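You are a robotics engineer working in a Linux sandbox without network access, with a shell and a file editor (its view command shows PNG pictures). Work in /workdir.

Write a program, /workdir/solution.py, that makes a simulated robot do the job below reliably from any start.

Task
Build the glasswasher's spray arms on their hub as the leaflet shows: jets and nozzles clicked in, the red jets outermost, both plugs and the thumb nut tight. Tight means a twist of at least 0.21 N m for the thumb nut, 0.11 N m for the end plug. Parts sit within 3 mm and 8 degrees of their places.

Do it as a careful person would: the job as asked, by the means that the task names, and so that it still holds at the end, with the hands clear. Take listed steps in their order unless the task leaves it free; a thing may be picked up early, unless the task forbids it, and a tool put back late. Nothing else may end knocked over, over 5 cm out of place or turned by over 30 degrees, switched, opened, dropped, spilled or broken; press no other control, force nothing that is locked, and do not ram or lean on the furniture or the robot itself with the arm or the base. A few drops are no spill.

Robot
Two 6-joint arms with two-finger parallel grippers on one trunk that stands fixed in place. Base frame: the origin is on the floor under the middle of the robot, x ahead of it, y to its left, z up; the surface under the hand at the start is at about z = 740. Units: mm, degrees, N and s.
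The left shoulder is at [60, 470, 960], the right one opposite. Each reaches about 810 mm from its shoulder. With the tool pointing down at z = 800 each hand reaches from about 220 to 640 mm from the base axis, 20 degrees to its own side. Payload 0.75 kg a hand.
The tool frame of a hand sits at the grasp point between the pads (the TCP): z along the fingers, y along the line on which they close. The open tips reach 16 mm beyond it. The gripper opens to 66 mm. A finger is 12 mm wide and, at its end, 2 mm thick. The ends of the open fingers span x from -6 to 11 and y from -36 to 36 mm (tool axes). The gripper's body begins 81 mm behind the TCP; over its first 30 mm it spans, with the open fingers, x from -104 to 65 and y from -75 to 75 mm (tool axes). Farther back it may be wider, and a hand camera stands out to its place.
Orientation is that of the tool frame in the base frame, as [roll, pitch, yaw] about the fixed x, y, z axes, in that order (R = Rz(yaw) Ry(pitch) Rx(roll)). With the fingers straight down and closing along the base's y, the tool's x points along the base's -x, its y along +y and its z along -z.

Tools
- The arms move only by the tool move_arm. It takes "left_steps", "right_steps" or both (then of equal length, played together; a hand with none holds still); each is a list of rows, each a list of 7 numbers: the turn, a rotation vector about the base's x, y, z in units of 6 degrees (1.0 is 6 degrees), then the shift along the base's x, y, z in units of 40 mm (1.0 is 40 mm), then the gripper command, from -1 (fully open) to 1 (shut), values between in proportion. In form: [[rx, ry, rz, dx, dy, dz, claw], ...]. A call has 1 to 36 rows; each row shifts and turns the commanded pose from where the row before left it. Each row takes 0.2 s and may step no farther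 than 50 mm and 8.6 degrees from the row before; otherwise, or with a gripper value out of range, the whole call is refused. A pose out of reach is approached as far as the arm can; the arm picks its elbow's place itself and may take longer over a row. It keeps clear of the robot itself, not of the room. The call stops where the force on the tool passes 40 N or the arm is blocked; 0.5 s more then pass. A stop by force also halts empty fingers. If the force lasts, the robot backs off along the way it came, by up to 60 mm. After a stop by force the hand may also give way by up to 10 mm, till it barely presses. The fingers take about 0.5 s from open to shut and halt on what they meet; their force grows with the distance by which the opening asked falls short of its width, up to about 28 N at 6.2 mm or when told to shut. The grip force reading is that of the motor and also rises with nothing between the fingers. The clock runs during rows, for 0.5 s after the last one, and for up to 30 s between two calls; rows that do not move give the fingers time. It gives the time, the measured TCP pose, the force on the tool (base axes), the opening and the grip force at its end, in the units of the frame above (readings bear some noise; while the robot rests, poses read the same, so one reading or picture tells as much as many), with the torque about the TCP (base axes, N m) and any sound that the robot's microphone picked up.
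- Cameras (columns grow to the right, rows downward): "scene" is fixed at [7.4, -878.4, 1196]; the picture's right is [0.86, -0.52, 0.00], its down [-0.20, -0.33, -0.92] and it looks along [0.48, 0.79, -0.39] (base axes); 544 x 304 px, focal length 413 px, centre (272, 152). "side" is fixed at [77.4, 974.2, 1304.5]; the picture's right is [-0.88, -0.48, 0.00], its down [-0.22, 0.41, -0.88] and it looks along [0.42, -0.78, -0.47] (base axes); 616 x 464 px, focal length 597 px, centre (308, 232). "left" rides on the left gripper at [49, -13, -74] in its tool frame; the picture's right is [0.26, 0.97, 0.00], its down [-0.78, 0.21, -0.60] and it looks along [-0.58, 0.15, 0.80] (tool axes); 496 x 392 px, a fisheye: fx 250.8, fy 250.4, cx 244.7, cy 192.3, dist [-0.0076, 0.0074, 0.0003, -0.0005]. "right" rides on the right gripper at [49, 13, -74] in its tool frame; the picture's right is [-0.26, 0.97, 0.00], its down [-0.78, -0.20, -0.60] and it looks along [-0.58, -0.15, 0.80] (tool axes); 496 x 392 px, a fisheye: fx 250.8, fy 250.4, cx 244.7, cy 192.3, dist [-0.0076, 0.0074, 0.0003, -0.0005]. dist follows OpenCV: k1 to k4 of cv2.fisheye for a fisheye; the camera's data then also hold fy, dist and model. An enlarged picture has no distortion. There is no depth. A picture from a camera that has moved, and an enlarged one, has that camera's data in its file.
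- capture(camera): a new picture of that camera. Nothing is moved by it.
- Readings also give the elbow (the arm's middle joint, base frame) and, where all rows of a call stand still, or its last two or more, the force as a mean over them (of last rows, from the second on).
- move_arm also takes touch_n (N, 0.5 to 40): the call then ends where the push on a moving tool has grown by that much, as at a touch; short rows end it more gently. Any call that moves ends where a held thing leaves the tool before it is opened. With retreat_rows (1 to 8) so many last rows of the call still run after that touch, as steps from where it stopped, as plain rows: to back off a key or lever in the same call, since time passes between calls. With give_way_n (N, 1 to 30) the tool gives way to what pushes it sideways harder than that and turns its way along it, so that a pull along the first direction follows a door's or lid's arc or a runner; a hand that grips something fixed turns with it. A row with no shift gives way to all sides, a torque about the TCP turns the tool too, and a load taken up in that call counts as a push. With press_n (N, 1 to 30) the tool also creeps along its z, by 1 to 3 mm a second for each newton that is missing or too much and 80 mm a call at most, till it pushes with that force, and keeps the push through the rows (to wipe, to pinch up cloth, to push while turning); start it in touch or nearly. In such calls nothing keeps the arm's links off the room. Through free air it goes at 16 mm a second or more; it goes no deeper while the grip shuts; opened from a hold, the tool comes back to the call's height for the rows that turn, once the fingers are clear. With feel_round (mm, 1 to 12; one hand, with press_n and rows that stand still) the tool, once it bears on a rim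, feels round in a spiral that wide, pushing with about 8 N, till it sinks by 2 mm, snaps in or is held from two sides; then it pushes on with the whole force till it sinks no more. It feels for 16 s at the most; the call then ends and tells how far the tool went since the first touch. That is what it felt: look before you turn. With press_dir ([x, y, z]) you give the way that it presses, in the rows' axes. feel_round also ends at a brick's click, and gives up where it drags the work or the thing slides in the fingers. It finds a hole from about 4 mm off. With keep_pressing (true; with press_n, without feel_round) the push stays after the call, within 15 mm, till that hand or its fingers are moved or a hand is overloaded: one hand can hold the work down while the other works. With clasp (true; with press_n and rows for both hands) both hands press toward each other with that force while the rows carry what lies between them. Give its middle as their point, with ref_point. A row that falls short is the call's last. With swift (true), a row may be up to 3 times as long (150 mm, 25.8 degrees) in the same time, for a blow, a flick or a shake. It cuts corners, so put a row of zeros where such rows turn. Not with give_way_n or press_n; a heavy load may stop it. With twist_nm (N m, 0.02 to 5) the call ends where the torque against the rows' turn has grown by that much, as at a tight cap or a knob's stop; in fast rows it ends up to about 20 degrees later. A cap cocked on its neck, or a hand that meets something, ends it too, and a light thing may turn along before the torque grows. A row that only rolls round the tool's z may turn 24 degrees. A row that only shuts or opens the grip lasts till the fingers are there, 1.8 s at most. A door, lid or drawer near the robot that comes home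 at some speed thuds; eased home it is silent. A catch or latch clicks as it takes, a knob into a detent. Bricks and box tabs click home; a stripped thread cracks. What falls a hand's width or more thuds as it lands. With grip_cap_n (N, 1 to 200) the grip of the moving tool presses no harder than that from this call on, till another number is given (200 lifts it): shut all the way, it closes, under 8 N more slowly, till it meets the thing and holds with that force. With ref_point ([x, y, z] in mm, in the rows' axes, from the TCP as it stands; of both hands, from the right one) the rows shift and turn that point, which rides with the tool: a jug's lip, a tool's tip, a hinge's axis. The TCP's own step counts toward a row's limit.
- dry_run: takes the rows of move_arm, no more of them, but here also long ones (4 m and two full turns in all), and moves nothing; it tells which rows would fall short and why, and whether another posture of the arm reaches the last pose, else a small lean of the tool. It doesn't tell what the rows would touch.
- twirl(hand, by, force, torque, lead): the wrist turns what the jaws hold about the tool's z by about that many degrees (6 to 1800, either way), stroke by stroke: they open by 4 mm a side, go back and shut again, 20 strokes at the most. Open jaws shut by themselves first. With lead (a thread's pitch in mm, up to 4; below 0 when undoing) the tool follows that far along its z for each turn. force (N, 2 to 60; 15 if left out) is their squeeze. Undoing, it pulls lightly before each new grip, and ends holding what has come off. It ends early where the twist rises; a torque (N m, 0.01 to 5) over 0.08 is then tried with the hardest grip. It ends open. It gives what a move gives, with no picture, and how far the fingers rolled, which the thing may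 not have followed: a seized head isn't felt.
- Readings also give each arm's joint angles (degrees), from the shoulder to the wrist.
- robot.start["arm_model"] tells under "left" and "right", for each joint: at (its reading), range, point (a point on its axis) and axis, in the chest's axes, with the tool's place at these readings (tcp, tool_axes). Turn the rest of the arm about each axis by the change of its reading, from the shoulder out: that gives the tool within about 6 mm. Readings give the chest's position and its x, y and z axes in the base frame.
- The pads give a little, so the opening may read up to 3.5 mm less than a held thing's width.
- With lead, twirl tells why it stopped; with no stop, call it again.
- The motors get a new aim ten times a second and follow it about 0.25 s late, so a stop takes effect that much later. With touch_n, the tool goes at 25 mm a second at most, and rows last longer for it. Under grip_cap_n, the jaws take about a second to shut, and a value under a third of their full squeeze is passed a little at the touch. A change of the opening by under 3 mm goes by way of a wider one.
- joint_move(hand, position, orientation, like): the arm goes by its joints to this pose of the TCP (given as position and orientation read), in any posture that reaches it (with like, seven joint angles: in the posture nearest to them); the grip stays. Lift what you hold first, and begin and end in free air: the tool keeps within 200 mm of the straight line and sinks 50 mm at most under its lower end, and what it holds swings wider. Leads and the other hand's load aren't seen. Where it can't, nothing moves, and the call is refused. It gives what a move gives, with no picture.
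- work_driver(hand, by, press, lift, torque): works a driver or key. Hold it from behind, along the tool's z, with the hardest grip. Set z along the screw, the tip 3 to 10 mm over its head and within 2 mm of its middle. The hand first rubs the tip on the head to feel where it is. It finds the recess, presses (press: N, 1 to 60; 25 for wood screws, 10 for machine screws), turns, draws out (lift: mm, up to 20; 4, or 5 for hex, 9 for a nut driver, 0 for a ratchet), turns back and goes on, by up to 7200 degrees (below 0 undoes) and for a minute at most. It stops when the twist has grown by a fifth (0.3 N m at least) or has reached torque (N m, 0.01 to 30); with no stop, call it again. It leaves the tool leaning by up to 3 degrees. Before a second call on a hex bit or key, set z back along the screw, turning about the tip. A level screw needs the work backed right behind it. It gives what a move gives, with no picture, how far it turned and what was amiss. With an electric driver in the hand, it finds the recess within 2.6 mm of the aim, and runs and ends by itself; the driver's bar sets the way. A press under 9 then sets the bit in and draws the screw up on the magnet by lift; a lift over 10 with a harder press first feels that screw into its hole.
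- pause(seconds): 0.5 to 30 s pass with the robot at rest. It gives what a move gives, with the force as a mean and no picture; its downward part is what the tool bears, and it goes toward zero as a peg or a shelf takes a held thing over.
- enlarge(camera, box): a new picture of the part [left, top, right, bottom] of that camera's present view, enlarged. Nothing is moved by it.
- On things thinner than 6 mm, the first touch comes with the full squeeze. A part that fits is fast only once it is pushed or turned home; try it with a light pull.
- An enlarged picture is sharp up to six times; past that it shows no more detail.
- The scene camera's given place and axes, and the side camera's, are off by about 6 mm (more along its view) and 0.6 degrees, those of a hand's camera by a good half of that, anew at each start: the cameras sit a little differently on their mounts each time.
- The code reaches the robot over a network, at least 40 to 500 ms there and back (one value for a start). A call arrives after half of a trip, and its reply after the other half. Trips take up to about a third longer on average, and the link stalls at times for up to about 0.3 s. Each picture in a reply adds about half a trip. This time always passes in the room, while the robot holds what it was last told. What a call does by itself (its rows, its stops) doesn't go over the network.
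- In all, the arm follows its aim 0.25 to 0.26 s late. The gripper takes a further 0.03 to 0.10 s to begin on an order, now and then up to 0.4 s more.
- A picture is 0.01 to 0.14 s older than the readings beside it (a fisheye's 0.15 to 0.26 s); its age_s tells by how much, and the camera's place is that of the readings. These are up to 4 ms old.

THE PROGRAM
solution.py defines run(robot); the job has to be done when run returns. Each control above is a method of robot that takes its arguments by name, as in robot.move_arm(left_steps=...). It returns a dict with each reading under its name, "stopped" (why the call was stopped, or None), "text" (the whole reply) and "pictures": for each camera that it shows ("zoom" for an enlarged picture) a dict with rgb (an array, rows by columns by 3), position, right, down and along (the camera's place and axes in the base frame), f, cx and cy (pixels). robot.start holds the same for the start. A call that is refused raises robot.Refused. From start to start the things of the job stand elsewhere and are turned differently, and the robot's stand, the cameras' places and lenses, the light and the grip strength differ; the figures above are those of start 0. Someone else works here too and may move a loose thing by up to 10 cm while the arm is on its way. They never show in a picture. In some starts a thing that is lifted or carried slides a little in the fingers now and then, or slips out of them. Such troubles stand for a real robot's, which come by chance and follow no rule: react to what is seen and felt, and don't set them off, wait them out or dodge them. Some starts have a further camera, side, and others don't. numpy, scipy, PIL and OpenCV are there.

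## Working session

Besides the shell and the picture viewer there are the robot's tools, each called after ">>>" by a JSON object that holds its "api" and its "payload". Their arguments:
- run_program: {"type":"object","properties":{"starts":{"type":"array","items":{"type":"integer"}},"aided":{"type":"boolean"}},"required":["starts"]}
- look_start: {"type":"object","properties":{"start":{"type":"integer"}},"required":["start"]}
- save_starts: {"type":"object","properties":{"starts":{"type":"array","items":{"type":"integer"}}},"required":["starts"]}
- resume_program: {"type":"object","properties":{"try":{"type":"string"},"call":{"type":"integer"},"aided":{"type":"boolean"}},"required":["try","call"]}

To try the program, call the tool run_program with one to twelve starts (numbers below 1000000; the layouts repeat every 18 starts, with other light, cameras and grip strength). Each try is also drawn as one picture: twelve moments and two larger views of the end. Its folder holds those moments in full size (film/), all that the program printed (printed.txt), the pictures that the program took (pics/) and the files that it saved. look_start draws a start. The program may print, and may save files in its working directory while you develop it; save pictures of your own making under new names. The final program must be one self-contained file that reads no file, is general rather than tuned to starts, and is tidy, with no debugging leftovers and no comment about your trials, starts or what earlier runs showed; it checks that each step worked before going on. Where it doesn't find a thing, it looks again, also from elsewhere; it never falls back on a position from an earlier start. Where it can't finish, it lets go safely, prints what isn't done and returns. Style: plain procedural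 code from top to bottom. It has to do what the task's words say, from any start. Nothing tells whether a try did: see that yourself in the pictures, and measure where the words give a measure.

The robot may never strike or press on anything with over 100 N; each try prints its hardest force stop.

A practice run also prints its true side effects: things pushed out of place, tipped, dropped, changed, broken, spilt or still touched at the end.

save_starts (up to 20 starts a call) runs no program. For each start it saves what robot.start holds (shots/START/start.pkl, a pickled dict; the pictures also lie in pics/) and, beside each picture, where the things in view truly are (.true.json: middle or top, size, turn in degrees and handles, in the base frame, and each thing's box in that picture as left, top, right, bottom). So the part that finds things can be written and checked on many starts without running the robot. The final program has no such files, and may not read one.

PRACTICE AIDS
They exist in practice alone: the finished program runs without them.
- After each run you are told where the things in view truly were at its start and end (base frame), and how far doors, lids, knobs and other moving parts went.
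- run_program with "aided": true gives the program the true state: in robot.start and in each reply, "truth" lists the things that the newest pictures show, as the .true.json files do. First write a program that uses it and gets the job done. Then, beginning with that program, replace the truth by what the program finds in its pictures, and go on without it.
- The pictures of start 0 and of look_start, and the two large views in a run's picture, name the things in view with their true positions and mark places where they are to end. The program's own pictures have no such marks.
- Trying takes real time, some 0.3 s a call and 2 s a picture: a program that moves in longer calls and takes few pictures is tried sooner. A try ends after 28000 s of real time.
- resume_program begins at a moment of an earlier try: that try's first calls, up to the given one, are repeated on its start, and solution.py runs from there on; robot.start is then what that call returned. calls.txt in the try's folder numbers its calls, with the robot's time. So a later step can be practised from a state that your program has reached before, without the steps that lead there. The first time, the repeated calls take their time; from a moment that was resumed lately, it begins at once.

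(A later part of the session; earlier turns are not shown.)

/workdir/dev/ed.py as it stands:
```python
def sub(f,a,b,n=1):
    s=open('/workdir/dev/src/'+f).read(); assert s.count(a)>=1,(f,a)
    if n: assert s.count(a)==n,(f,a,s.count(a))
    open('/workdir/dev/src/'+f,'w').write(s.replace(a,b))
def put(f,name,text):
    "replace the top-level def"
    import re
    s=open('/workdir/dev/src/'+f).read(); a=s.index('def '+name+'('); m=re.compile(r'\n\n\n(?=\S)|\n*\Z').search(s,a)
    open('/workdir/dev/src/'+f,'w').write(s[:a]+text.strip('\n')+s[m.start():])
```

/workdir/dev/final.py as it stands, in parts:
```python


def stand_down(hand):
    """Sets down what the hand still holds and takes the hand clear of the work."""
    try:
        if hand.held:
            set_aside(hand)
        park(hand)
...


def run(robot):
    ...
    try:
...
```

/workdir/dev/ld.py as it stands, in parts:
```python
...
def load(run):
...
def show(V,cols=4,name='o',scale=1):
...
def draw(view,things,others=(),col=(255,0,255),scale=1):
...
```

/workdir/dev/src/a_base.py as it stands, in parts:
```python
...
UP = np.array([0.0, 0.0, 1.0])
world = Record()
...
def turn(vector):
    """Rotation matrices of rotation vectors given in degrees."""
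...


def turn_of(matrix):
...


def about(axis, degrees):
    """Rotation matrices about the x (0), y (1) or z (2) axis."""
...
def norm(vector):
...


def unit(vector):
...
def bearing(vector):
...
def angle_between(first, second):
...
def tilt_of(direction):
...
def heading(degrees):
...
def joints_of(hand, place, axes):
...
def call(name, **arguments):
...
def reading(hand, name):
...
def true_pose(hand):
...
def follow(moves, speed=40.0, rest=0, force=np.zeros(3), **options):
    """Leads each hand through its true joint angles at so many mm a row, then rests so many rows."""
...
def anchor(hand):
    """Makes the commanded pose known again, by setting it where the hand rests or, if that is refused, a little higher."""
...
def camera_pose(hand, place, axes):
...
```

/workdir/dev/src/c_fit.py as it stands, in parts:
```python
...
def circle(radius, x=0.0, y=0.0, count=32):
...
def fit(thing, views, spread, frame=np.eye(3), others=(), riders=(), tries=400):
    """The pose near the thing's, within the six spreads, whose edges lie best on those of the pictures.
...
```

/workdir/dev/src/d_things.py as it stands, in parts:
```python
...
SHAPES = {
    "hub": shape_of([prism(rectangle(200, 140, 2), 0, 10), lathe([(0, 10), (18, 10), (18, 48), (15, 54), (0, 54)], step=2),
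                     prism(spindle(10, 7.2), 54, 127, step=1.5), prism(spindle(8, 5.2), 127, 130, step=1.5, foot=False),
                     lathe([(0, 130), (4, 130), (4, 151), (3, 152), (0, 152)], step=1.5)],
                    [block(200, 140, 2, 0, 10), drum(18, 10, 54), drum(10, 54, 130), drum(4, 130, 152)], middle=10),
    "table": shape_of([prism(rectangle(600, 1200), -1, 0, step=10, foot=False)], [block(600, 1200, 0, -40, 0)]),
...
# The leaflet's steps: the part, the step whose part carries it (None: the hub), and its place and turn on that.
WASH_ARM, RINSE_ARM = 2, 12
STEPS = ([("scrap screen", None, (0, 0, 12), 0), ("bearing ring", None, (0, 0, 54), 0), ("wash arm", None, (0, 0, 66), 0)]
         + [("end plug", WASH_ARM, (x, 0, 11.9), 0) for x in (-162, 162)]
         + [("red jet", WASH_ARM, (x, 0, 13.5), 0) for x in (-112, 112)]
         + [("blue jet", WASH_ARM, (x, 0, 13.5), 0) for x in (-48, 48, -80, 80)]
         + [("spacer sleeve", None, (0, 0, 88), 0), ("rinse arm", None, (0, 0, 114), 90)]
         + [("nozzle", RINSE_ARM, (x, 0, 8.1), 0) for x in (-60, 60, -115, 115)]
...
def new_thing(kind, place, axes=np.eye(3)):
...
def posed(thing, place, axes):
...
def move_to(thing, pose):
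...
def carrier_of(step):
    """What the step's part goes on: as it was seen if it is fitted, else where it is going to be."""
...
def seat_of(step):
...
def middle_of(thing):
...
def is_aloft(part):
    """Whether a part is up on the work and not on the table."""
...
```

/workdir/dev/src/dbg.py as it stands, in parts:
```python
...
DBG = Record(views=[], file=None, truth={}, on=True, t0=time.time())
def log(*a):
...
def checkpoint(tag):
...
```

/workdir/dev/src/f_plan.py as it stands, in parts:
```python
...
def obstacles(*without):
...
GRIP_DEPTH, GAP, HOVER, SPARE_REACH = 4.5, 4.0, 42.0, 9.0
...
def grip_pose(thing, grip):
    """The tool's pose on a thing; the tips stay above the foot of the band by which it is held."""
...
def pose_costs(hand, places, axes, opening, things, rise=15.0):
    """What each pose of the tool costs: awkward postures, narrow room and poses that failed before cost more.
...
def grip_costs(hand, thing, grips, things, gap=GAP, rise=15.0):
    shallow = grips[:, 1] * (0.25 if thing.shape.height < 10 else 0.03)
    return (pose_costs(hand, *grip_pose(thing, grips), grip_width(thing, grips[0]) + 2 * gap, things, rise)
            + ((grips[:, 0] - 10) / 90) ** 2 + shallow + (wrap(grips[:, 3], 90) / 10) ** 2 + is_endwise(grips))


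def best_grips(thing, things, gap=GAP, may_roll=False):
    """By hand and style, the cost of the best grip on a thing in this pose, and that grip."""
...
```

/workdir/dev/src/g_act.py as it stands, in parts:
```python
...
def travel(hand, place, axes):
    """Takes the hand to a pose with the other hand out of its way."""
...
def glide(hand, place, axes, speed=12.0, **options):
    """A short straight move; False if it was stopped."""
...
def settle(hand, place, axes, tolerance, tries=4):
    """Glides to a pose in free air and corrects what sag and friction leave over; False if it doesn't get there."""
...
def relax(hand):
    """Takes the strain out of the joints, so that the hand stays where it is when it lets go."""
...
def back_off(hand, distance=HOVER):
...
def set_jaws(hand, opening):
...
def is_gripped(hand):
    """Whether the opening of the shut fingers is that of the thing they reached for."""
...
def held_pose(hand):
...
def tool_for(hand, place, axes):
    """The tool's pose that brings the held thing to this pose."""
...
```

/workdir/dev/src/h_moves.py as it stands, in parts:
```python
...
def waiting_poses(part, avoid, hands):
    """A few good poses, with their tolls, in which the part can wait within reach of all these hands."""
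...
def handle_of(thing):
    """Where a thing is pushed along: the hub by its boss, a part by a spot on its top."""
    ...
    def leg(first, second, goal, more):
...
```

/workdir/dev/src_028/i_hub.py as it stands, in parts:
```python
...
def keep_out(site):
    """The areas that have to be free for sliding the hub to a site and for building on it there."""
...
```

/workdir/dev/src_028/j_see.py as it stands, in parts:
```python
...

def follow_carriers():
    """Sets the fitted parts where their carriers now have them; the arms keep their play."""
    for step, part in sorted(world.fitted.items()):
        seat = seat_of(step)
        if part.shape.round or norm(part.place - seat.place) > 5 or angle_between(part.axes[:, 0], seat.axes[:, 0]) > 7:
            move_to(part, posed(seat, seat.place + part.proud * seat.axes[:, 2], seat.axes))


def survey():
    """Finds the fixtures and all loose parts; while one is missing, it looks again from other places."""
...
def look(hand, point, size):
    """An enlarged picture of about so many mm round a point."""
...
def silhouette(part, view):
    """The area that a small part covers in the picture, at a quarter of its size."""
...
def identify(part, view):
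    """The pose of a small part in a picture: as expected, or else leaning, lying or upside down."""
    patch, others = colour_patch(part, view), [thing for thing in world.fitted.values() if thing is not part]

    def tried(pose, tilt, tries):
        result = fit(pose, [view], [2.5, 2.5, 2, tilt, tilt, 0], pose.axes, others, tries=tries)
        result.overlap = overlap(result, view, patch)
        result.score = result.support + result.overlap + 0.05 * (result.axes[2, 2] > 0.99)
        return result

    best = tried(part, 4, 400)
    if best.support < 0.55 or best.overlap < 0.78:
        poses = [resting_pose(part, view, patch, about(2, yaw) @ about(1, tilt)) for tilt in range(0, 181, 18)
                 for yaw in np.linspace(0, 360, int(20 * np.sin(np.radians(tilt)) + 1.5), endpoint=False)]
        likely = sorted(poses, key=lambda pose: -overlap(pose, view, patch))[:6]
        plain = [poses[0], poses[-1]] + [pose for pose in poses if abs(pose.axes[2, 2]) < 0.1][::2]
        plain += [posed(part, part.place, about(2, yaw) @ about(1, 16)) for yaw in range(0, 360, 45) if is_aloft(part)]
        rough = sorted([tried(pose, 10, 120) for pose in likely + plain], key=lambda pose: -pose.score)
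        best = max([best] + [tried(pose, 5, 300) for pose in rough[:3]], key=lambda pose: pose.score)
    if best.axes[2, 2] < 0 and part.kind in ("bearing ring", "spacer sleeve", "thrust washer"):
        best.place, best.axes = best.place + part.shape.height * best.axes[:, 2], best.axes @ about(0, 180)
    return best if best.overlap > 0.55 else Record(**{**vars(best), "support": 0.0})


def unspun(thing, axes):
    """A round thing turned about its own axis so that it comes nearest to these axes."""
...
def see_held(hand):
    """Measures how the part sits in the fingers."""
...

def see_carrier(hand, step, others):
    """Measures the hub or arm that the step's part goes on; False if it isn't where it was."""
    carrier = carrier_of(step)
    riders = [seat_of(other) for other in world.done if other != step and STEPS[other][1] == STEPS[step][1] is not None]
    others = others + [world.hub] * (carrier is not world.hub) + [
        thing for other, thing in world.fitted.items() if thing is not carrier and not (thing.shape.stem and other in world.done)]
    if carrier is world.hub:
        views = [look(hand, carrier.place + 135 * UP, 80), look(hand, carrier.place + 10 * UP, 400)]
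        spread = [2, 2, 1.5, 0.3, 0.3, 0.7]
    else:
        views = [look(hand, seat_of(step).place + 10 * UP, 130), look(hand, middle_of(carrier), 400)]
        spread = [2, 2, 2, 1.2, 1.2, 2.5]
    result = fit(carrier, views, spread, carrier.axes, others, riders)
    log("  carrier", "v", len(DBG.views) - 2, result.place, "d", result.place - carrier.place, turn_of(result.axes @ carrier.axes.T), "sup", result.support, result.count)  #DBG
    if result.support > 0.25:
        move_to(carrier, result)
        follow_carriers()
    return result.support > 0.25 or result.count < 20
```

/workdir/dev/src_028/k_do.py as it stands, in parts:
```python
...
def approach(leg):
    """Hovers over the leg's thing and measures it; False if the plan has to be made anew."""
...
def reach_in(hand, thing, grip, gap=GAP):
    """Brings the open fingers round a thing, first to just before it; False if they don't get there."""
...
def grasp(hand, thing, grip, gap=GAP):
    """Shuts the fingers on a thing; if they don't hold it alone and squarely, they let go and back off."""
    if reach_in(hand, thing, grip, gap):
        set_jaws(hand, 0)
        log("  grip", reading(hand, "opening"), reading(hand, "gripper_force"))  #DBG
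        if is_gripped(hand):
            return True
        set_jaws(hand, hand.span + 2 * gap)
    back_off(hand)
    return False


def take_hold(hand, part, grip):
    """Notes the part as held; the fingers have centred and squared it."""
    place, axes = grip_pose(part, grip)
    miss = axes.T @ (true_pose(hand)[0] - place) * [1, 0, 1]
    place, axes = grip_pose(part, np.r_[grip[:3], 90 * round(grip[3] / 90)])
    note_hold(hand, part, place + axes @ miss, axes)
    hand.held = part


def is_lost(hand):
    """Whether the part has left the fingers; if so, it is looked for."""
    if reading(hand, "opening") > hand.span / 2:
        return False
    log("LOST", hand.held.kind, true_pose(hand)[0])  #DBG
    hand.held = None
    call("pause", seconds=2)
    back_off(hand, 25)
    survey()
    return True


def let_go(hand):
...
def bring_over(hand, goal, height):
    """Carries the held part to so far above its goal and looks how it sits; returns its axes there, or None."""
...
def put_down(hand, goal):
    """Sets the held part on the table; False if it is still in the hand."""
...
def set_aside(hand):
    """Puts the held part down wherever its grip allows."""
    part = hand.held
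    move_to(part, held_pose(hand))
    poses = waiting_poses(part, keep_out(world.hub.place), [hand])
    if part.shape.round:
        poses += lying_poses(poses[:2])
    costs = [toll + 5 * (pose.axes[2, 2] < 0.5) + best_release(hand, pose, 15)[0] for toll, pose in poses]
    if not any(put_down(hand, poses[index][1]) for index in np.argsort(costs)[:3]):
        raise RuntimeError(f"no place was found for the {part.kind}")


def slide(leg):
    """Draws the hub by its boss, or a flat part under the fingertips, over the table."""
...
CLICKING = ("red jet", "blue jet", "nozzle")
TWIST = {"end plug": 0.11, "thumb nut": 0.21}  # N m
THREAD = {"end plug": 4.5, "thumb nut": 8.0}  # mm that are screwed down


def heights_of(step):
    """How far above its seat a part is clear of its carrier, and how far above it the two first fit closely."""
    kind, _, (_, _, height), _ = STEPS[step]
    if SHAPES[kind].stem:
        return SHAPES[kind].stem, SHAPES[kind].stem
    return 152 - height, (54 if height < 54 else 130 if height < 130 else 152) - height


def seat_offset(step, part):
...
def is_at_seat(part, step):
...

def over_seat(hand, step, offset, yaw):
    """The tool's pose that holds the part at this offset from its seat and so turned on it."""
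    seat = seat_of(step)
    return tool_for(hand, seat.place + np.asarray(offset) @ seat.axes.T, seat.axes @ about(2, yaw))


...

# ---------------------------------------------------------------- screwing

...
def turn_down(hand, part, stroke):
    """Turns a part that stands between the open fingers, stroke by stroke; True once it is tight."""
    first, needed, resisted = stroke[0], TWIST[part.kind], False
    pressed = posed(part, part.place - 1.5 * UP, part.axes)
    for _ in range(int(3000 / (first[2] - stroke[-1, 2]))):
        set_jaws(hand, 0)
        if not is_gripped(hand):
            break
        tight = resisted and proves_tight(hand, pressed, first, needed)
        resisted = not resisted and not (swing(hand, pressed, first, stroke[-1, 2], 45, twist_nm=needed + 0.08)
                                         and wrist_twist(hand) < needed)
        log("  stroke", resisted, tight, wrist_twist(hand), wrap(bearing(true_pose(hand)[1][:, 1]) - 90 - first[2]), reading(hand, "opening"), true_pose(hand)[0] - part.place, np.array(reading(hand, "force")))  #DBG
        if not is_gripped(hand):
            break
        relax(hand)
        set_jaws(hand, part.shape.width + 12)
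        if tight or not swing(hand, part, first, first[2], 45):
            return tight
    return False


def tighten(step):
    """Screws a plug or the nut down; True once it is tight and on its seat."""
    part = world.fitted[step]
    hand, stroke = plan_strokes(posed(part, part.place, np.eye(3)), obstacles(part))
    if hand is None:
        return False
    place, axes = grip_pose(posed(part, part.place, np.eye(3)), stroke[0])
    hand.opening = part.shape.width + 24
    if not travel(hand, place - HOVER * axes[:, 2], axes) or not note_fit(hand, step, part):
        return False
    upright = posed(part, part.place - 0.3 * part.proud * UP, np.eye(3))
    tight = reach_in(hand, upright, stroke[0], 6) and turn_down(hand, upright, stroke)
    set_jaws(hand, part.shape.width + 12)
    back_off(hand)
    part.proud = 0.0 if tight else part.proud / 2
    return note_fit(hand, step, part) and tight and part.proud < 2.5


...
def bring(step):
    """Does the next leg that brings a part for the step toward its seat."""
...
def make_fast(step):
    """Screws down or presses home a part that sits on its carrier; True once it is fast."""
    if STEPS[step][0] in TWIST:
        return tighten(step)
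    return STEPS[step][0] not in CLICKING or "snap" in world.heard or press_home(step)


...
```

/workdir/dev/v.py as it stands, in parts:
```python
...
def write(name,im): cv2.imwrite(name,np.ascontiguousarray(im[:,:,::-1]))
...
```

```bash
cd /workdir; cat > /tmp/e.py <<'E'
exec(open('/workdir/dev/ed.py').read())
put('j_see.py','follow_carriers','''
def follow_carriers(measured=None):
    """Sets the fitted parts, but for one that was just measured, where they rest; the arms keep their turn."""
    for step, part in sorted(world.fitted.items()):
        seat = seat_of(step)
        play = 0 if part.shape.round else np.clip(bearing(part.axes[:, 0] @ seat.axes), -ARM_PLAY, ARM_PLAY)
        if part is not measured:
            part.place, part.axes = seat.place + part.proud * seat.axes[:, 2], seat.axes @ about(2, play)
''')
sub('d_things.py','WASH_ARM, RINSE_ARM = 2, 12\n','WASH_ARM, RINSE_ARM = 2, 12\nARM_PLAY = 4.5  # degrees by which an arm turns on the spindle\n')
put('j_see.py','see_carrier','''
def see_carrier(hand, step, others, pushed=False):
    """Measures the hub or arm that the step's part goes on; False if it isn't where it was.

    An arm lies level unless it is pushed, and the hub is where its middle is.
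    """
    if not pushed:
        follow_carriers()
    carrier, under = carrier_of(step), STEPS[step][1]
    riders = [seat_of(other) for other in world.done if other != step and STEPS[other][1] == under is not None]
    others = others + [world.hub] * (under is not None) + [
        thing for other, thing in world.fitted.items() if thing is not carrier and not (thing.shape.stem and other in world.done)]
    if under is None:
        views = [look(hand, carrier.place + 135 * UP, 80), look(hand, carrier.place + 10 * UP, 400)]
        spread = np.array([2, 2, 1.5, 0.3, 0.3, 0.7])
    else:
        views = [look(hand, seat_of(step).place + 10 * UP, 130), look(hand, middle_of(carrier), 400)]
        spread = np.array([1.2, 1.2, 1.5, 1.0, 1.6, 2] if pushed else [2, 2, 1.5, 0.6, 0.5, 2.5])
    result = fit(carrier, views, spread, carrier.axes, others, riders)
    if result.support < 0.4 and result.count >= 60:
        wider = fit(carrier, views, spread * [4, 4, 1, 1.5, 1.5, 2.5], carrier.axes, others, riders, 1200)
        result = wider if wider.support > result.support + 0.12 else result
    log("  carrier", "v", len(DBG.views) - 2, result.place, "d", result.place - carrier.place, turn_of(result.axes @ carrier.axes.T), "sup", result.support, result.count)  #DBG
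    if result.support > 0.25:
        move_to(carrier, result)
        if under is not None:
            seat = seat_of(under)
            play = bearing(carrier.axes[:, 0] @ seat.axes)
            world.hub.place = world.hub.place + (carrier.place - seat.place) * [1, 1, 0]
            world.hub.axes = about(2, play - np.clip(play, -ARM_PLAY, ARM_PLAY)) @ world.hub.axes
        follow_carriers(carrier)
    return result.support > 0.25 or result.count < 60
''')
sub('j_see.py','''    best = tried(part, 4, 400)
''','''    best = tried(part, 4, 400)
''')
sub('j_see.py','''    return best if best.overlap > 0.55 else Record(**{**vars(best), "support": 0.0})''','''    inner = silhouette(best, view) * patch.trusted
    filled = ((inner * patch.share).sum() + 0.08 * patch.area) / (inner.sum() + 0.1 * patch.area)
    return best if best.overlap > 0.55 or filled > 0.75 and best.support > 0.5 else Record(**{**vars(best), "support": 0.0})''')

# ---- doing
sub('k_do.py','''        set_jaws(hand, hand.span + 2 * gap)
    back_off(hand)
    return False
''','''        set_jaws(hand, hand.span + 2 * gap)
    hand.failures.append(grip_pose(thing, grip))
    back_off(hand)
    return False
''')
sub('k_do.py','''    hand.held = part


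def is_lost(hand):
    """Whether the part has left the fingers; if so, it is looked for."""
    if reading(hand, "opening") > hand.span / 2:
        return False
    log("LOST", hand.held.kind, true_pose(hand)[0])  #DBG
    hand.held = None
    call("pause", seconds=2)
    back_off(hand, 25)
    survey()
    return True
''','''    hand.held, part.turned = part, 0.0


def is_lost(hand, step=None):
    """Whether the part has left the fingers; if so, it is looked for, first at the step's seat if that is near."""
    if reading(hand, "opening") > hand.span / 2:
        return False
    log("LOST", hand.held.kind, true_pose(hand)[0])  #DBG
    part, near = hand.held, step is not None and norm(seat_offset(step, held_pose(hand))) < 45
    hand.held = None
    call("pause", seconds=2)
    back_off(hand, 25)
    if near:
        move_to(part, seat_of(step))
    else:
        survey()
    return True
''')
sub('k_do.py','''    poses = waiting_poses(part, keep_out(world.hub.place), [hand])
''','''    poses = waiting_poses(part, keep_out(world.hub.place) + [other for other in world.loose if other is not part], [hand])
''')
s=open('/workdir/dev/src/k_do.py').read()
a=s.index('def over_seat'); b=s.index('# ---------------------------------------------------------------- screwing')
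s=s[:a]+'''def over_seat(hand, step, aim, offset, spin=0.0):
    """The tool's pose that holds the part at this offset from its aim: a shift on its seat and a turn about it."""
    seat = seat_of(step)
    return tool_for(hand, seat.place + (aim.shift + offset) @ seat.axes.T, seat.axes @ about(2, aim.yaw + spin))


def lower(hand, step, aim, height, push, wiggle=False):
    """Pushes the held part toward a height over its seat, if asked in a small circle.

    Returns the height that it gets to, or infinity if the hand meets hard resistance.
    """
    gap = seat_offset(step, held_pose(hand))[2] - height
    offsets = np.linspace([0, 0, height + gap], [0, 0, height], int(abs(gap) / 15) + 2)[1:]
    if wiggle:
        offsets = height * UP + np.r_[[1.6] * 12, 0][:, None] * heading(np.arange(13) * 45)
    waypoints = joints_of(hand, *over_seat(hand, step, aim, offsets))
    moved = follow([(hand, waypoints)], 1.5 if wiggle else 12 if gap > 20 else 4, force=-push * UP)
    log("    at", height, push, "wiggle" * wiggle, seat_offset(step, held_pose(hand)), world.heard.strip(), np.array(reading(hand, "force")))  #DBG
    return seat_offset(step, held_pose(hand))[2] if moved and reading(hand, "force")[2] < 18 + push else np.inf


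def has_entered(hand, step):
    """Looks whether the held part stands upright and well inside its hole or on its stud."""
    see_held(hand)
    see_carrier(hand, step, [held_pose(hand)], pushed=True)
    part = held_pose(hand)
    tilt = angle_between(part.axes[:, 2], seat_of(step).axes[:, 2])
    log("    entered?", seat_offset(step, part), "tilt", tilt)  #DBG
    depth, most_tilt = (1.8, 10) if part.kind in CLICKING else (3.3, 7)
    return seat_offset(step, part)[2] < heights_of(step)[1] - depth and tilt < most_tilt


def slip_over(hand, step, aim):
    """Lets the held part down the spindle: first over the place where the two fit closely, then home."""
    entry = heights_of(step)[1]
    for height, enough, pushes in ((max(entry - 9, 0), entry - 3, (0, 2, 3)), (0, 1.5, (0, 2, 3, 7))):
        for push in pushes:
            reached = lower(hand, step, aim, height - (push > 0), push, wiggle=push == 3)
            if reached < enough + (push > 0 and not height) or np.isinf(reached):
                break
        if reached >= enough + (not height):
            return False
    return True


def click_in(hand, step, aim):
    """Pushes the held part into its hole till it clicks; the arm tilts under the push, so it is measured anew."""
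    for push, wiggle in ((0, False), (3, False), (3, True), (6, False), (8, False), (11, False)):
        blocked = push > 3 and not has_entered(hand, step) or np.isinf(lower(hand, step, aim, 0, push, wiggle))
        if blocked or has_clicked():
            return has_clicked()
    return has_entered(hand, step)


def start_thread(hand, step, aim):
    """Sets the held part on its thread and gives it a first part of a turn, so that it stands by itself."""
    if np.isinf(lower(hand, step, aim, 3, 0)) or np.isinf(lower(hand, step, aim, 3, 1.5)):
        return False
    if not any(np.isfinite(lower(hand, step, aim, 3, push, True)) and has_entered(hand, step) for push in (1.5, 3)):
        return False
    places, axes = over_seat(hand, step, aim, seat_offset(step, held_pose(hand)) * UP, -np.arange(0, 91, 10))
    costs = pose_costs(hand, places, axes, hand.span + 6, obstacles(hand.held), 5)
    count = max(1, np.argmax(np.r_[costs > 10, True]))
    log("    thread start", 10 * count - 10)  #DBG
    follow([(hand, joints_of(hand, places[:count], axes[:count]))], 30, force=-1.0 * UP, twist_nm=0.15)
    return True


def is_seated(hand, step, part):
    """Looks whether the part sits upright on its carrier, and notes how far it stands proud."""
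    see_carrier(hand, step, [part])
    seat = seat_of(step)
    guess = unspun(posed(part, seat.place + part.proud * seat.axes[:, 2], seat.axes), part.axes) if part.shape.round else part
    views, others = [look(hand, middle_of(guess), min(35 + 4 * part.shape.spread, 300))], [world.hub, *world.fitted.values()]
    for spread in ([1.2, 1.2, 2.5, 2, 2, 0], [3, 3, 3, 7, 7, 0]) if part.shape.small else ([2, 2, 2, 1, 1, 2 * (not part.shape.round)],):
        result = fit(guess, views, spread, seat.axes, others, tries=int(200 * spread[0]) + 200)
        if result.support > 0.5:
            break
    offset, tilt = seat_offset(step, result), angle_between(result.axes[:, 2], seat.axes[:, 2])
    log("  seated?", step, "v", len(DBG.views) - 1, offset, "tilt", tilt, "sup", result.support)  #DBG
    aside, highest = (6, heights_of(step)[1] + 1.5) if part.kind in TWIST else (3.5, heights_of(step)[1] - 2 if part.shape.stem else 3.5)
    if result.support < 0.35 or norm(offset[:2]) > aside or tilt > 7 or not -6 < offset[2] < highest:
        return False
    move_to(part, result)
    part.proud = np.clip(offset[2], 0, THREAD.get(part.kind, 3))
    return True


def list_as_fitted(step, part):
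    world.loose = [other for other in world.loose if other is not part]
    part.axes = part.axes @ about(2, 180 * (part.axes[:, 0] @ seat_of(step).axes[:, 0] < 0))
    world.fitted[step] = part


def note_fit(hand, step, part):
    """Lists the part as fitted if it sits on its carrier, else as loose; True if it sits there.

    A part that was just heard to click does; one that went round and round without getting tight doesn't.
    """
    world.loose = [other for other in world.loose if other is not part] + [part]
    world.fitted.pop(step, None)
    if part.turned < MOST_TURN and is_seated(hand, step, part) or part.kind in CLICKING and has_clicked():
        list_as_fitted(step, part)
    return step in world.fitted


def has_slid(hand, hold):
    """Whether the part has moved far in the fingers since it sat in them like this."""
    middles = [place + hand.held.shape.middle * axes[:, 2] for place, axes in (hold, hand.hold)]
    return norm(middles[0] - middles[1]) > 6 or angle_between(hold[1][:, 2], hand.hold[1][:, 2]) > 14


def fit_on(hand, step):
    """Puts the held part on its carrier; if it won't go on, it is set aside for a new try.

    The camera judges distance worst, so further tries aim nearer to it and farther from it.
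    """
    part, (clear, entry) = hand.held, heights_of(step)
    put_in = start_thread if part.kind in TWIST else click_in if part.kind in CLICKING else slip_over
    axes, hold = bring_over(hand, seat_of(step), clear + 14), hand.hold
    for nearer in (0, 2, -2, 4, -4) if axes is not None else ():
        if not see_carrier(hand, step, [held_pose(hand)]):
            set_aside(hand)
            return survey()
        seat = seat_of(step)
        yaw, sight = bearing(axes[:, 0] @ seat.axes), (camera_pose(hand, *true_pose(hand))[0] - seat.place) @ seat.axes
        aim = Record(yaw=yaw if part.shape.round else 180 * round(yaw / 180), shift=nearer * unit(sight * [1, 1, 0]))
        if not settle(hand, *over_seat(hand, step, aim, (entry + 4) * UP), 0.7, 7):
            break
        if put_in(hand, step, aim) and is_gripped(hand):
            let_go(hand)
            part.proud = THREAD.get(part.kind, 0.0)
            return note_fit(hand, step, part)
        log("RETRY", step)  #DBG
        if not is_gripped(hand) or not glide(hand, *over_seat(hand, step, aim, (clear + 14) * UP), rest=1):
            break
        see_held(hand)
        if not is_gripped(hand) or has_slid(hand, hold):
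            break
    hand.failures += [] if axes is None else [tool_for(hand, seat_of(step).place, axes)]
    if not is_lost(hand, step):
        set_aside(hand)


def lift(hand, part, step):
    """Raises the gripped part; False if it is lost, or if it proves to be screwed in and is left there."""
    (place, axes), screwed = true_pose(hand), step is not None and part.kind in TWIST and is_at_seat(part, step)
    on_spindle = norm((part.place - world.hub.place)[:2]) < 12 and not screwed
    rise = world.hub.place[2] + 166 - part.place[2] if on_spindle else 15
    glide(hand, place + rise * UP - (0 if on_spindle or is_aloft(part) else 12) * axes[:, 2], axes, 15)
    if is_lost(hand, step):
        return False
    if screwed and has_entered(hand, step):
        glide(hand, place, axes)
        let_go(hand)
        list_as_fitted(step, part)
    return hand.held is not None


def carry_out(leg, step=None):
    """Does one leg: a slide, a move to a waiting place, or, with a step, the fitting of its part."""
    hand, part = leg.hand, leg.part
    log("LEG", step, part.kind, part.place, hand.name, leg.grip, "slide" if leg.slides else "", "to", leg.goal.place, "cost", leg.cost)  #DBG
    if not approach(leg):
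        return
    if leg.slides:
        return slide(leg)
    if step is not None and is_at_seat(part, step) and note_fit(hand, step, part) or not grasp(hand, part, leg.grip):
        return
    take_hold(hand, part, leg.grip)
    if not lift(hand, part, step):
        return
    if step is not None:
        fit_on(hand, step)
    elif not put_down(hand, leg.goal):
        set_aside(hand)


def press_home(step):
    """Presses a jet or nozzle that was not heard to click with the shut fingertips; True once it is down."""
    part = world.fitted[step]
    choice = best_grips(handle_of(part), obstacles(part))
    best = np.unravel_index(choice.costs.argmin(), choice.costs.shape)
    hand, grip = world.hands[best[0]], choice.grips[best]
    place, axes = grip_pose(handle_of(part), grip)
    log("PRESS", step, hand.name, grip, choice.costs[best])  #DBG
    hand.opening = 50
    if not (travel(hand, place - HOVER * axes[:, 2], axes) and note_fit(hand, step, part)):
        return False
    pressed = reach_in(hand, handle_of(part), grip)
    place, axes = grip_pose(handle_of(part), grip)
    for push in (2, 6, 10, 15, 19):
        pressed = pressed and (has_clicked() or glide(hand, place - 4.5 * UP, axes, 4, force=-push * UP, rest=2))
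    pressed = pressed and reading(hand, "force")[2] > 7
    hand.failures.append((place, axes))
    relax(hand)
    back_off(hand)
    set_jaws(hand, 50)
    return note_fit(hand, step, part) and (has_clicked() or pressed and part.proud < 2.5)


'''+s[b:]
open('/workdir/dev/src/k_do.py','w').write(s)
sub('k_do.py','''def heights_of(step):''','''def has_clicked():
    """Whether a jet or nozzle was heard to click home in this try, and none to pop out since."""
    return world.heard.rfind("snap") > world.heard.rfind("pop")


def heights_of(step):''')
sub('k_do.py','''# mm that are screwed down
''','''# mm that are screwed down
MOST_TURN = 3600  # degrees within which a part that is on its thread gets tight
''')
sub('k_do.py','''    for _ in range(int(3000 / (first[2] - stroke[-1, 2]))):
        set_jaws(hand, 0)
''','''    while part.turned < MOST_TURN:
        part.turned += first[2] - stroke[-1, 2]
        set_jaws(hand, 0)
''')
sub('k_do.py','''    part.proud = 0.0 if tight else part.proud / 2
    return note_fit(hand, step, part) and tight and part.proud < 2.5
''','''    part.proud, part.turned = (0.0, 0.0) if tight else (part.proud / 2, upright.turned)
    hand.failures += [] if tight else [(place, axes)]
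    return note_fit(hand, step, part) and tight
''')
sub('k_do.py','''CLICKING or "snap" in world.heard or press_home''','''CLICKING or has_clicked() or press_home''')
put('k_do.py','build','''
def work_on(step):
    """One try at a step; True once it is done."""
    for hand in world.hands:
        if hand.held and not is_lost(hand):
            set_aside(hand)
    if step not in world.fitted:
        bring(step)
    return step in world.fitted and make_fast(step)


def build():
    """Works on the first open step till none is left; a part that is heard to pop out opens its step again."""
    tries = [0] * len(STEPS)
    while len(world.done) < len(STEPS):
        step, world.heard = min(set(range(len(STEPS))) - world.done), ""
        tries[step] += 1
        if tries[step] > 24:
            raise RuntimeError(f"the {STEPS[step][0]} could not be fitted")
        try:
            if work_on(step):
                world.fitted[step].proud = 0.0
                world.done.add(step)
        except world.robot.Refused:
            log("REFUSED", traceback.format_exc()[-600:])  #DBG
            for hand in world.hands:
                anchor(hand)
        if "pop" in world.heard:
            world.done -= {other for other in world.done if STEPS[other][0] in CLICKING}
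        for hand in world.hands if step in world.done else ():
            hand.failures = []
        if step in world.done: checkpoint(step)  #DBG
''')
sub('f_plan.py','''    shallow = grips[:, 1] * (0.25 if thing.shape.height < 10 else 0.03)
''','''    shallow = grips[:, 1] * (0.25 if thing.shape.height < 10 else 0.03)
    shallow = shallow + (np.maximum(np.abs(grips[:, 0]) - 35, 0) / 10) ** 2 * (thing.shape.stem > 0 and is_aloft(thing))
''')
E
python3 /tmp/e.py && dev/mk.sh y1 && (python3 dev/t_plan.py 0,1,2,3,4,5,6,7,8 > /tmp/p1.txt 2>&1 & python3 dev/t_plan.py 9,10,11,12,13,14,15,16,17 > /tmp/p2.txt 2>&1; wait; cat /tmp/p1.txt /tmp/p2.txt)
```

```text
2336 solution.py
0 [501. 116.] 77 -> [410. 130.] c1.4 thru/l0:1 | lS45:2 
     [4]r8:4>l8:0 [6]r22:5>l15+:1 [10]r22:5>l8+:0 [15]r0:4>l15+:0 [16]r45+:5 t15
1 [546.  -1.] 89 -> [400.  60.] c1.5 red /r8:0 spac/l15:1 thru/l0:1 | lS45:3 
     [4]r22:7>l22:1 [6]r15:6>l15+:1 [16]r45+:5 t17
2 [ 558. -206.] 8 -> [ 400. -230.] c1.4 nozz/r8:0 | rS45:2 
     [2]r8:0>l22:7>r15r:1 [11]l15:4>r15:0 [12]l22+:6>r8:1 [17]l8:4>r0:1 t34
3 [451.  24.] 96 -> [420.  60.] c1.1 red /r8:0 | lS45:2 
     [6]r0:4>l15+:0 [15]r45+:5 [18]lS-52:9>l38:2 t9
4 [501.  57.] 88 -> [400. 100.] c1.3 blue/r8:0 nozz/l8:0 thru/l0:0 blue/l8:1 red /l15:1 | lS45:2 
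     [2]l8:0>lS38:6>l15:1 [4]r0:5>l15:0 [6]r0:5>l15+:1 [10]r15:4>l15+:0 [15]r0:4>l15+:0 t44
5 [438. 168.] 92 -> [450. 110.] c1.4 red /l8:0 blue/l22:1 | lS45:2 
     [2]l30:2>l15:0>lS30:6>l15r:2 [6]r8:4>l15+:0 [8]r15:4>l15+:0 [10]r8:4>l8+:0 [15]r0:5>l22+:1 [16]r45+:5 t42
6 [560. 150.] 157 -> [430. 190.] c7.0 | lS45:2 
     [0]r8:1>r15:1>r8:1>r15:5>l30:1 [3]r8:4>l15:0 [4]r45:8>l8:0 [6]r0:4>l15+:1 [8]r8:4>l15+:0 [9]r15:4>l15+:0 [10]r8:4>l15+:1 [15]r15:5>l15+:1 [18]r45+:8>l15:1 t23
7 [571.  48.] 107 -> [400. 100.] c1.5 nozz/r15:0 blue/l8:1 thru/l0:1 spac/l8:1 | lS45:3 
     [6]r0:4>l15+:1 [10]r45+:6 [15]r0:4>l15+:1 t22
8 [503. 171.] 85 -> [360. 170.] c1.5 thum/l8:1 | lS45:3 
     [2]l38:3>r38:2>lS38:5>l15:1 [4]r45:9>l15:1 [6]r8:6>l30+:2 [10]r15:6>l22+:1 [15]r15:4>l15+:1 t30
9 [579.  85.] 178 -> [390. 150.] c2.3 nozz/l8:0 nozz/l8:1 end /l15:1 rins/l0+:1 | lS45:3 
     [5]r0:4>l15+:1 [9]r8:4>l15+:0 [15]r0:4>l15+:1 t35
10 [572. 139.] 130 -> [410. 250.] c1.5 nozz/l8:0 thru/l8:0 spac/l0:1 bear/l15+:1 | lS45:3 
     [0]l8:1>r8:1>r15:1>r15:6>l30:1 [4]r15:4>l8:0 [5]r0:4>l15+:0 [6]r0:4>l8+:1 [8]r15:4>l15+:1 [9]r15:4>l15+:0 [10]r45:7>l15+:1 [14]r0:4>l15+:0 [15]r8:4>l15+:0 [17]r8:4>l8:1 t40
11 [569.  53.] 56 -> [410. 110.] c1.5 spac/l0:0 end /r8:0 wash/l8:2 | lS45:3 
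     [4]r0:5>l15:1 [6]r0:6>l15+:1 [8]r45+:5 [10]r45:10>l15+:1 t48
12 [500. 145.] 89 -> [390. 150.] c1.5 red /l8:0 blue/l15:0 red /l0:1 | lS45:3 
     [4]r8:5>l8:0 [15]l45+:7 t24
13 [553. 145.] 54 -> [450. 140.] c1.7 blue/l0:1 red /l0:1 nozz/r15:1 | lS45:3 
     [4]r0:6>l15:1 [6]r8:7>l30+:2 [10]r30:8>l30+:3 t15
14 [536.  19.] 4 -> [ 390. -170.] c1.9 blue/r15:0 nozz/r0:0 end /r0:0 blue/r15:0 blue/r8:1 | rS45:4 
     [2]l8:1>l15:7>r8r:2 [10]r45+:7 [12]l45+:6 t38
15 [451. -50.] 18 -> [390.  90.] c1.9 spac/l0:1 bear/l15+:1 | lS45:3 
     [4]r15:4>l8:0 [6]r8:4>l8+:1 [16]r15:4>l8+:1 t10
16 [ 475. -293.] 62 -> [ 475. -293.] c0.6 red /r0:1 
     [11]l0:4>r15:0 [12]l22+:7>r30+r:2 [16]r52+:11 [17]l15:5>r8:1 t33
17 [ 560. -185.] 109 -> [ 500. -220.] c1.2 blue/r8:0 | rS45:2 
     [2]l22:7>r22r:2 [11]l8:3>r8:0 [12]l22+:5>r0:0 [17]l8:5>r15:1 t69
```

```bash
cd /workdir; cat > /tmp/e.py <<'E'
exec(open('/workdir/dev/ed.py').read())
put('k_do.py','slip_over','''
def sinks(hand, step, aim, height, enough, pushes):
    """Lowers the held part toward a height, with one push after the other, till it is low enough or blocked."""
    for push in pushes:
        reached = lower(hand, step, aim, height - (push > 0), push, wiggle=push == 3)
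        if reached < enough or np.isinf(reached):
            break
    return reached < enough


def slip_over(hand, step, aim):
    """Lets the held part down the spindle: first over the place where the two fit closely, then home."""
    entry = heights_of(step)[1]
    return sinks(hand, step, aim, entry - 9, entry - 3, (0, 2, 3)) and sinks(hand, step, aim, 0, 2.2, (0, 2, 3, 7))
''')
E
python3 /tmp/e.py; cat >> dev/ld.py <<'E'
def state(run,tag):
    "views of a run with the world of a checkpoint"
    V=load(run); d,_=pickle.load(open(f'/workdir/runs/{run}/cp_{tag}.pkl','rb')); vars(world).update(d)
    for t in world.loose+list(world.fitted.values())+[world.hub]: t.shape=SHAPES[t.kind]; t.turned=getattr(t,'turned',0.)
    for h in world.hands: h.failures=getattr(h,'failures',[])
    for v in V: v.hand=[h for h in world.hands if h.name==v.hand.name][0]
    return V
E
cat > /tmp/a.py <<'E'
exec(open('/workdir/dev/ld.py').read())
V=state('028_start22',3); out=[]
world.fitted[2].place=np.array([399.7,97.8,805.]); 
for i,p in ((107,[393.6,259.9,816]),(110,[393.6,259.9,816]),(111,[393.6,259.9,816]),(112,[393.6,259.9,816]),(88,[351.9,-143.8,752.9]),(135,[684,-552,740]),(136,[684,-552,740])):
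    v=V[i]; t=new_thing('end plug',p); r=identify(t,v); print(i,r.place,round(tilt_of(r.axes[:,2]),1),round(r.support,2),round(r.overlap,2)); v.im=np.uint8(255*(v.rgb/255.)**.6); draw(v,[r]); out.append(v)
show(out,4,scale=.62)
E
python3 /tmp/a.py
```

```text
107 [396.9 260.1 823.9] 28.9 0.88 0.94
110 [396.4 260.3 824.3] 28.7 0.8 0.74
111 [397.4 260.2 823.3] 28.9 0.0 0.4
112 [397.4 260.2 823.4] 28.8 0.0 0.25
88 [ 328.4 -148.4  756.3] 96.8 0.0 0.45
135 [ 686.5 -564.7  749. ] 68.3 0.0 0.3
136 [ 657.2 -551.3  773.5] 142.9 0.0 0.28
```

View /workdir/dev/o.png

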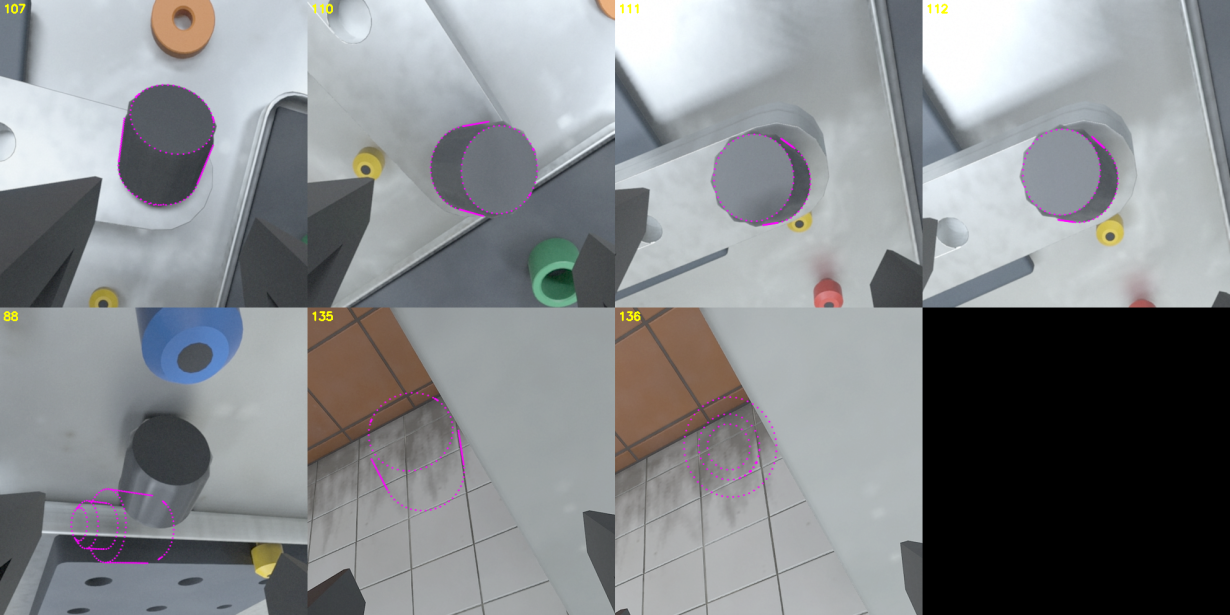

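```bash
cd /workdir; wc -l dev/src/*; cat dev/mk.sh; cat dev/mkfinal.sh
```

```text
   370 dev/src/a_base.py
    63 dev/src/b_calib.py
   222 dev/src/c_fit.py
   173 dev/src/d_things.py
    69 dev/src/dbg.py
   181 dev/src/e_find.py
   159 dev/src/f_plan.py
    92 dev/src/g_act.py
   156 dev/src/h_moves.py
    71 dev/src/i_hub.py
   217 dev/src/j_see.py
   551 dev/src/k_do.py
  2324 total
#!/bin/bash
# mk.sh X : solution = sources + dbg + dev/X.py
cd /workdir; cat dev/src/[a-y]_*.py dev/src/dbg.py dev/$1.py > solution.py; python3 -m py_compile solution.py && wc -l solution.py
#!/bin/bash
# the clean, self-contained program
cd /workdir; cat dev/src/[a-y]_*.py dev/final.py | grep -v '#DBG' > solution.py; python3 -m py_compile solution.py && wc -l solution.py
```

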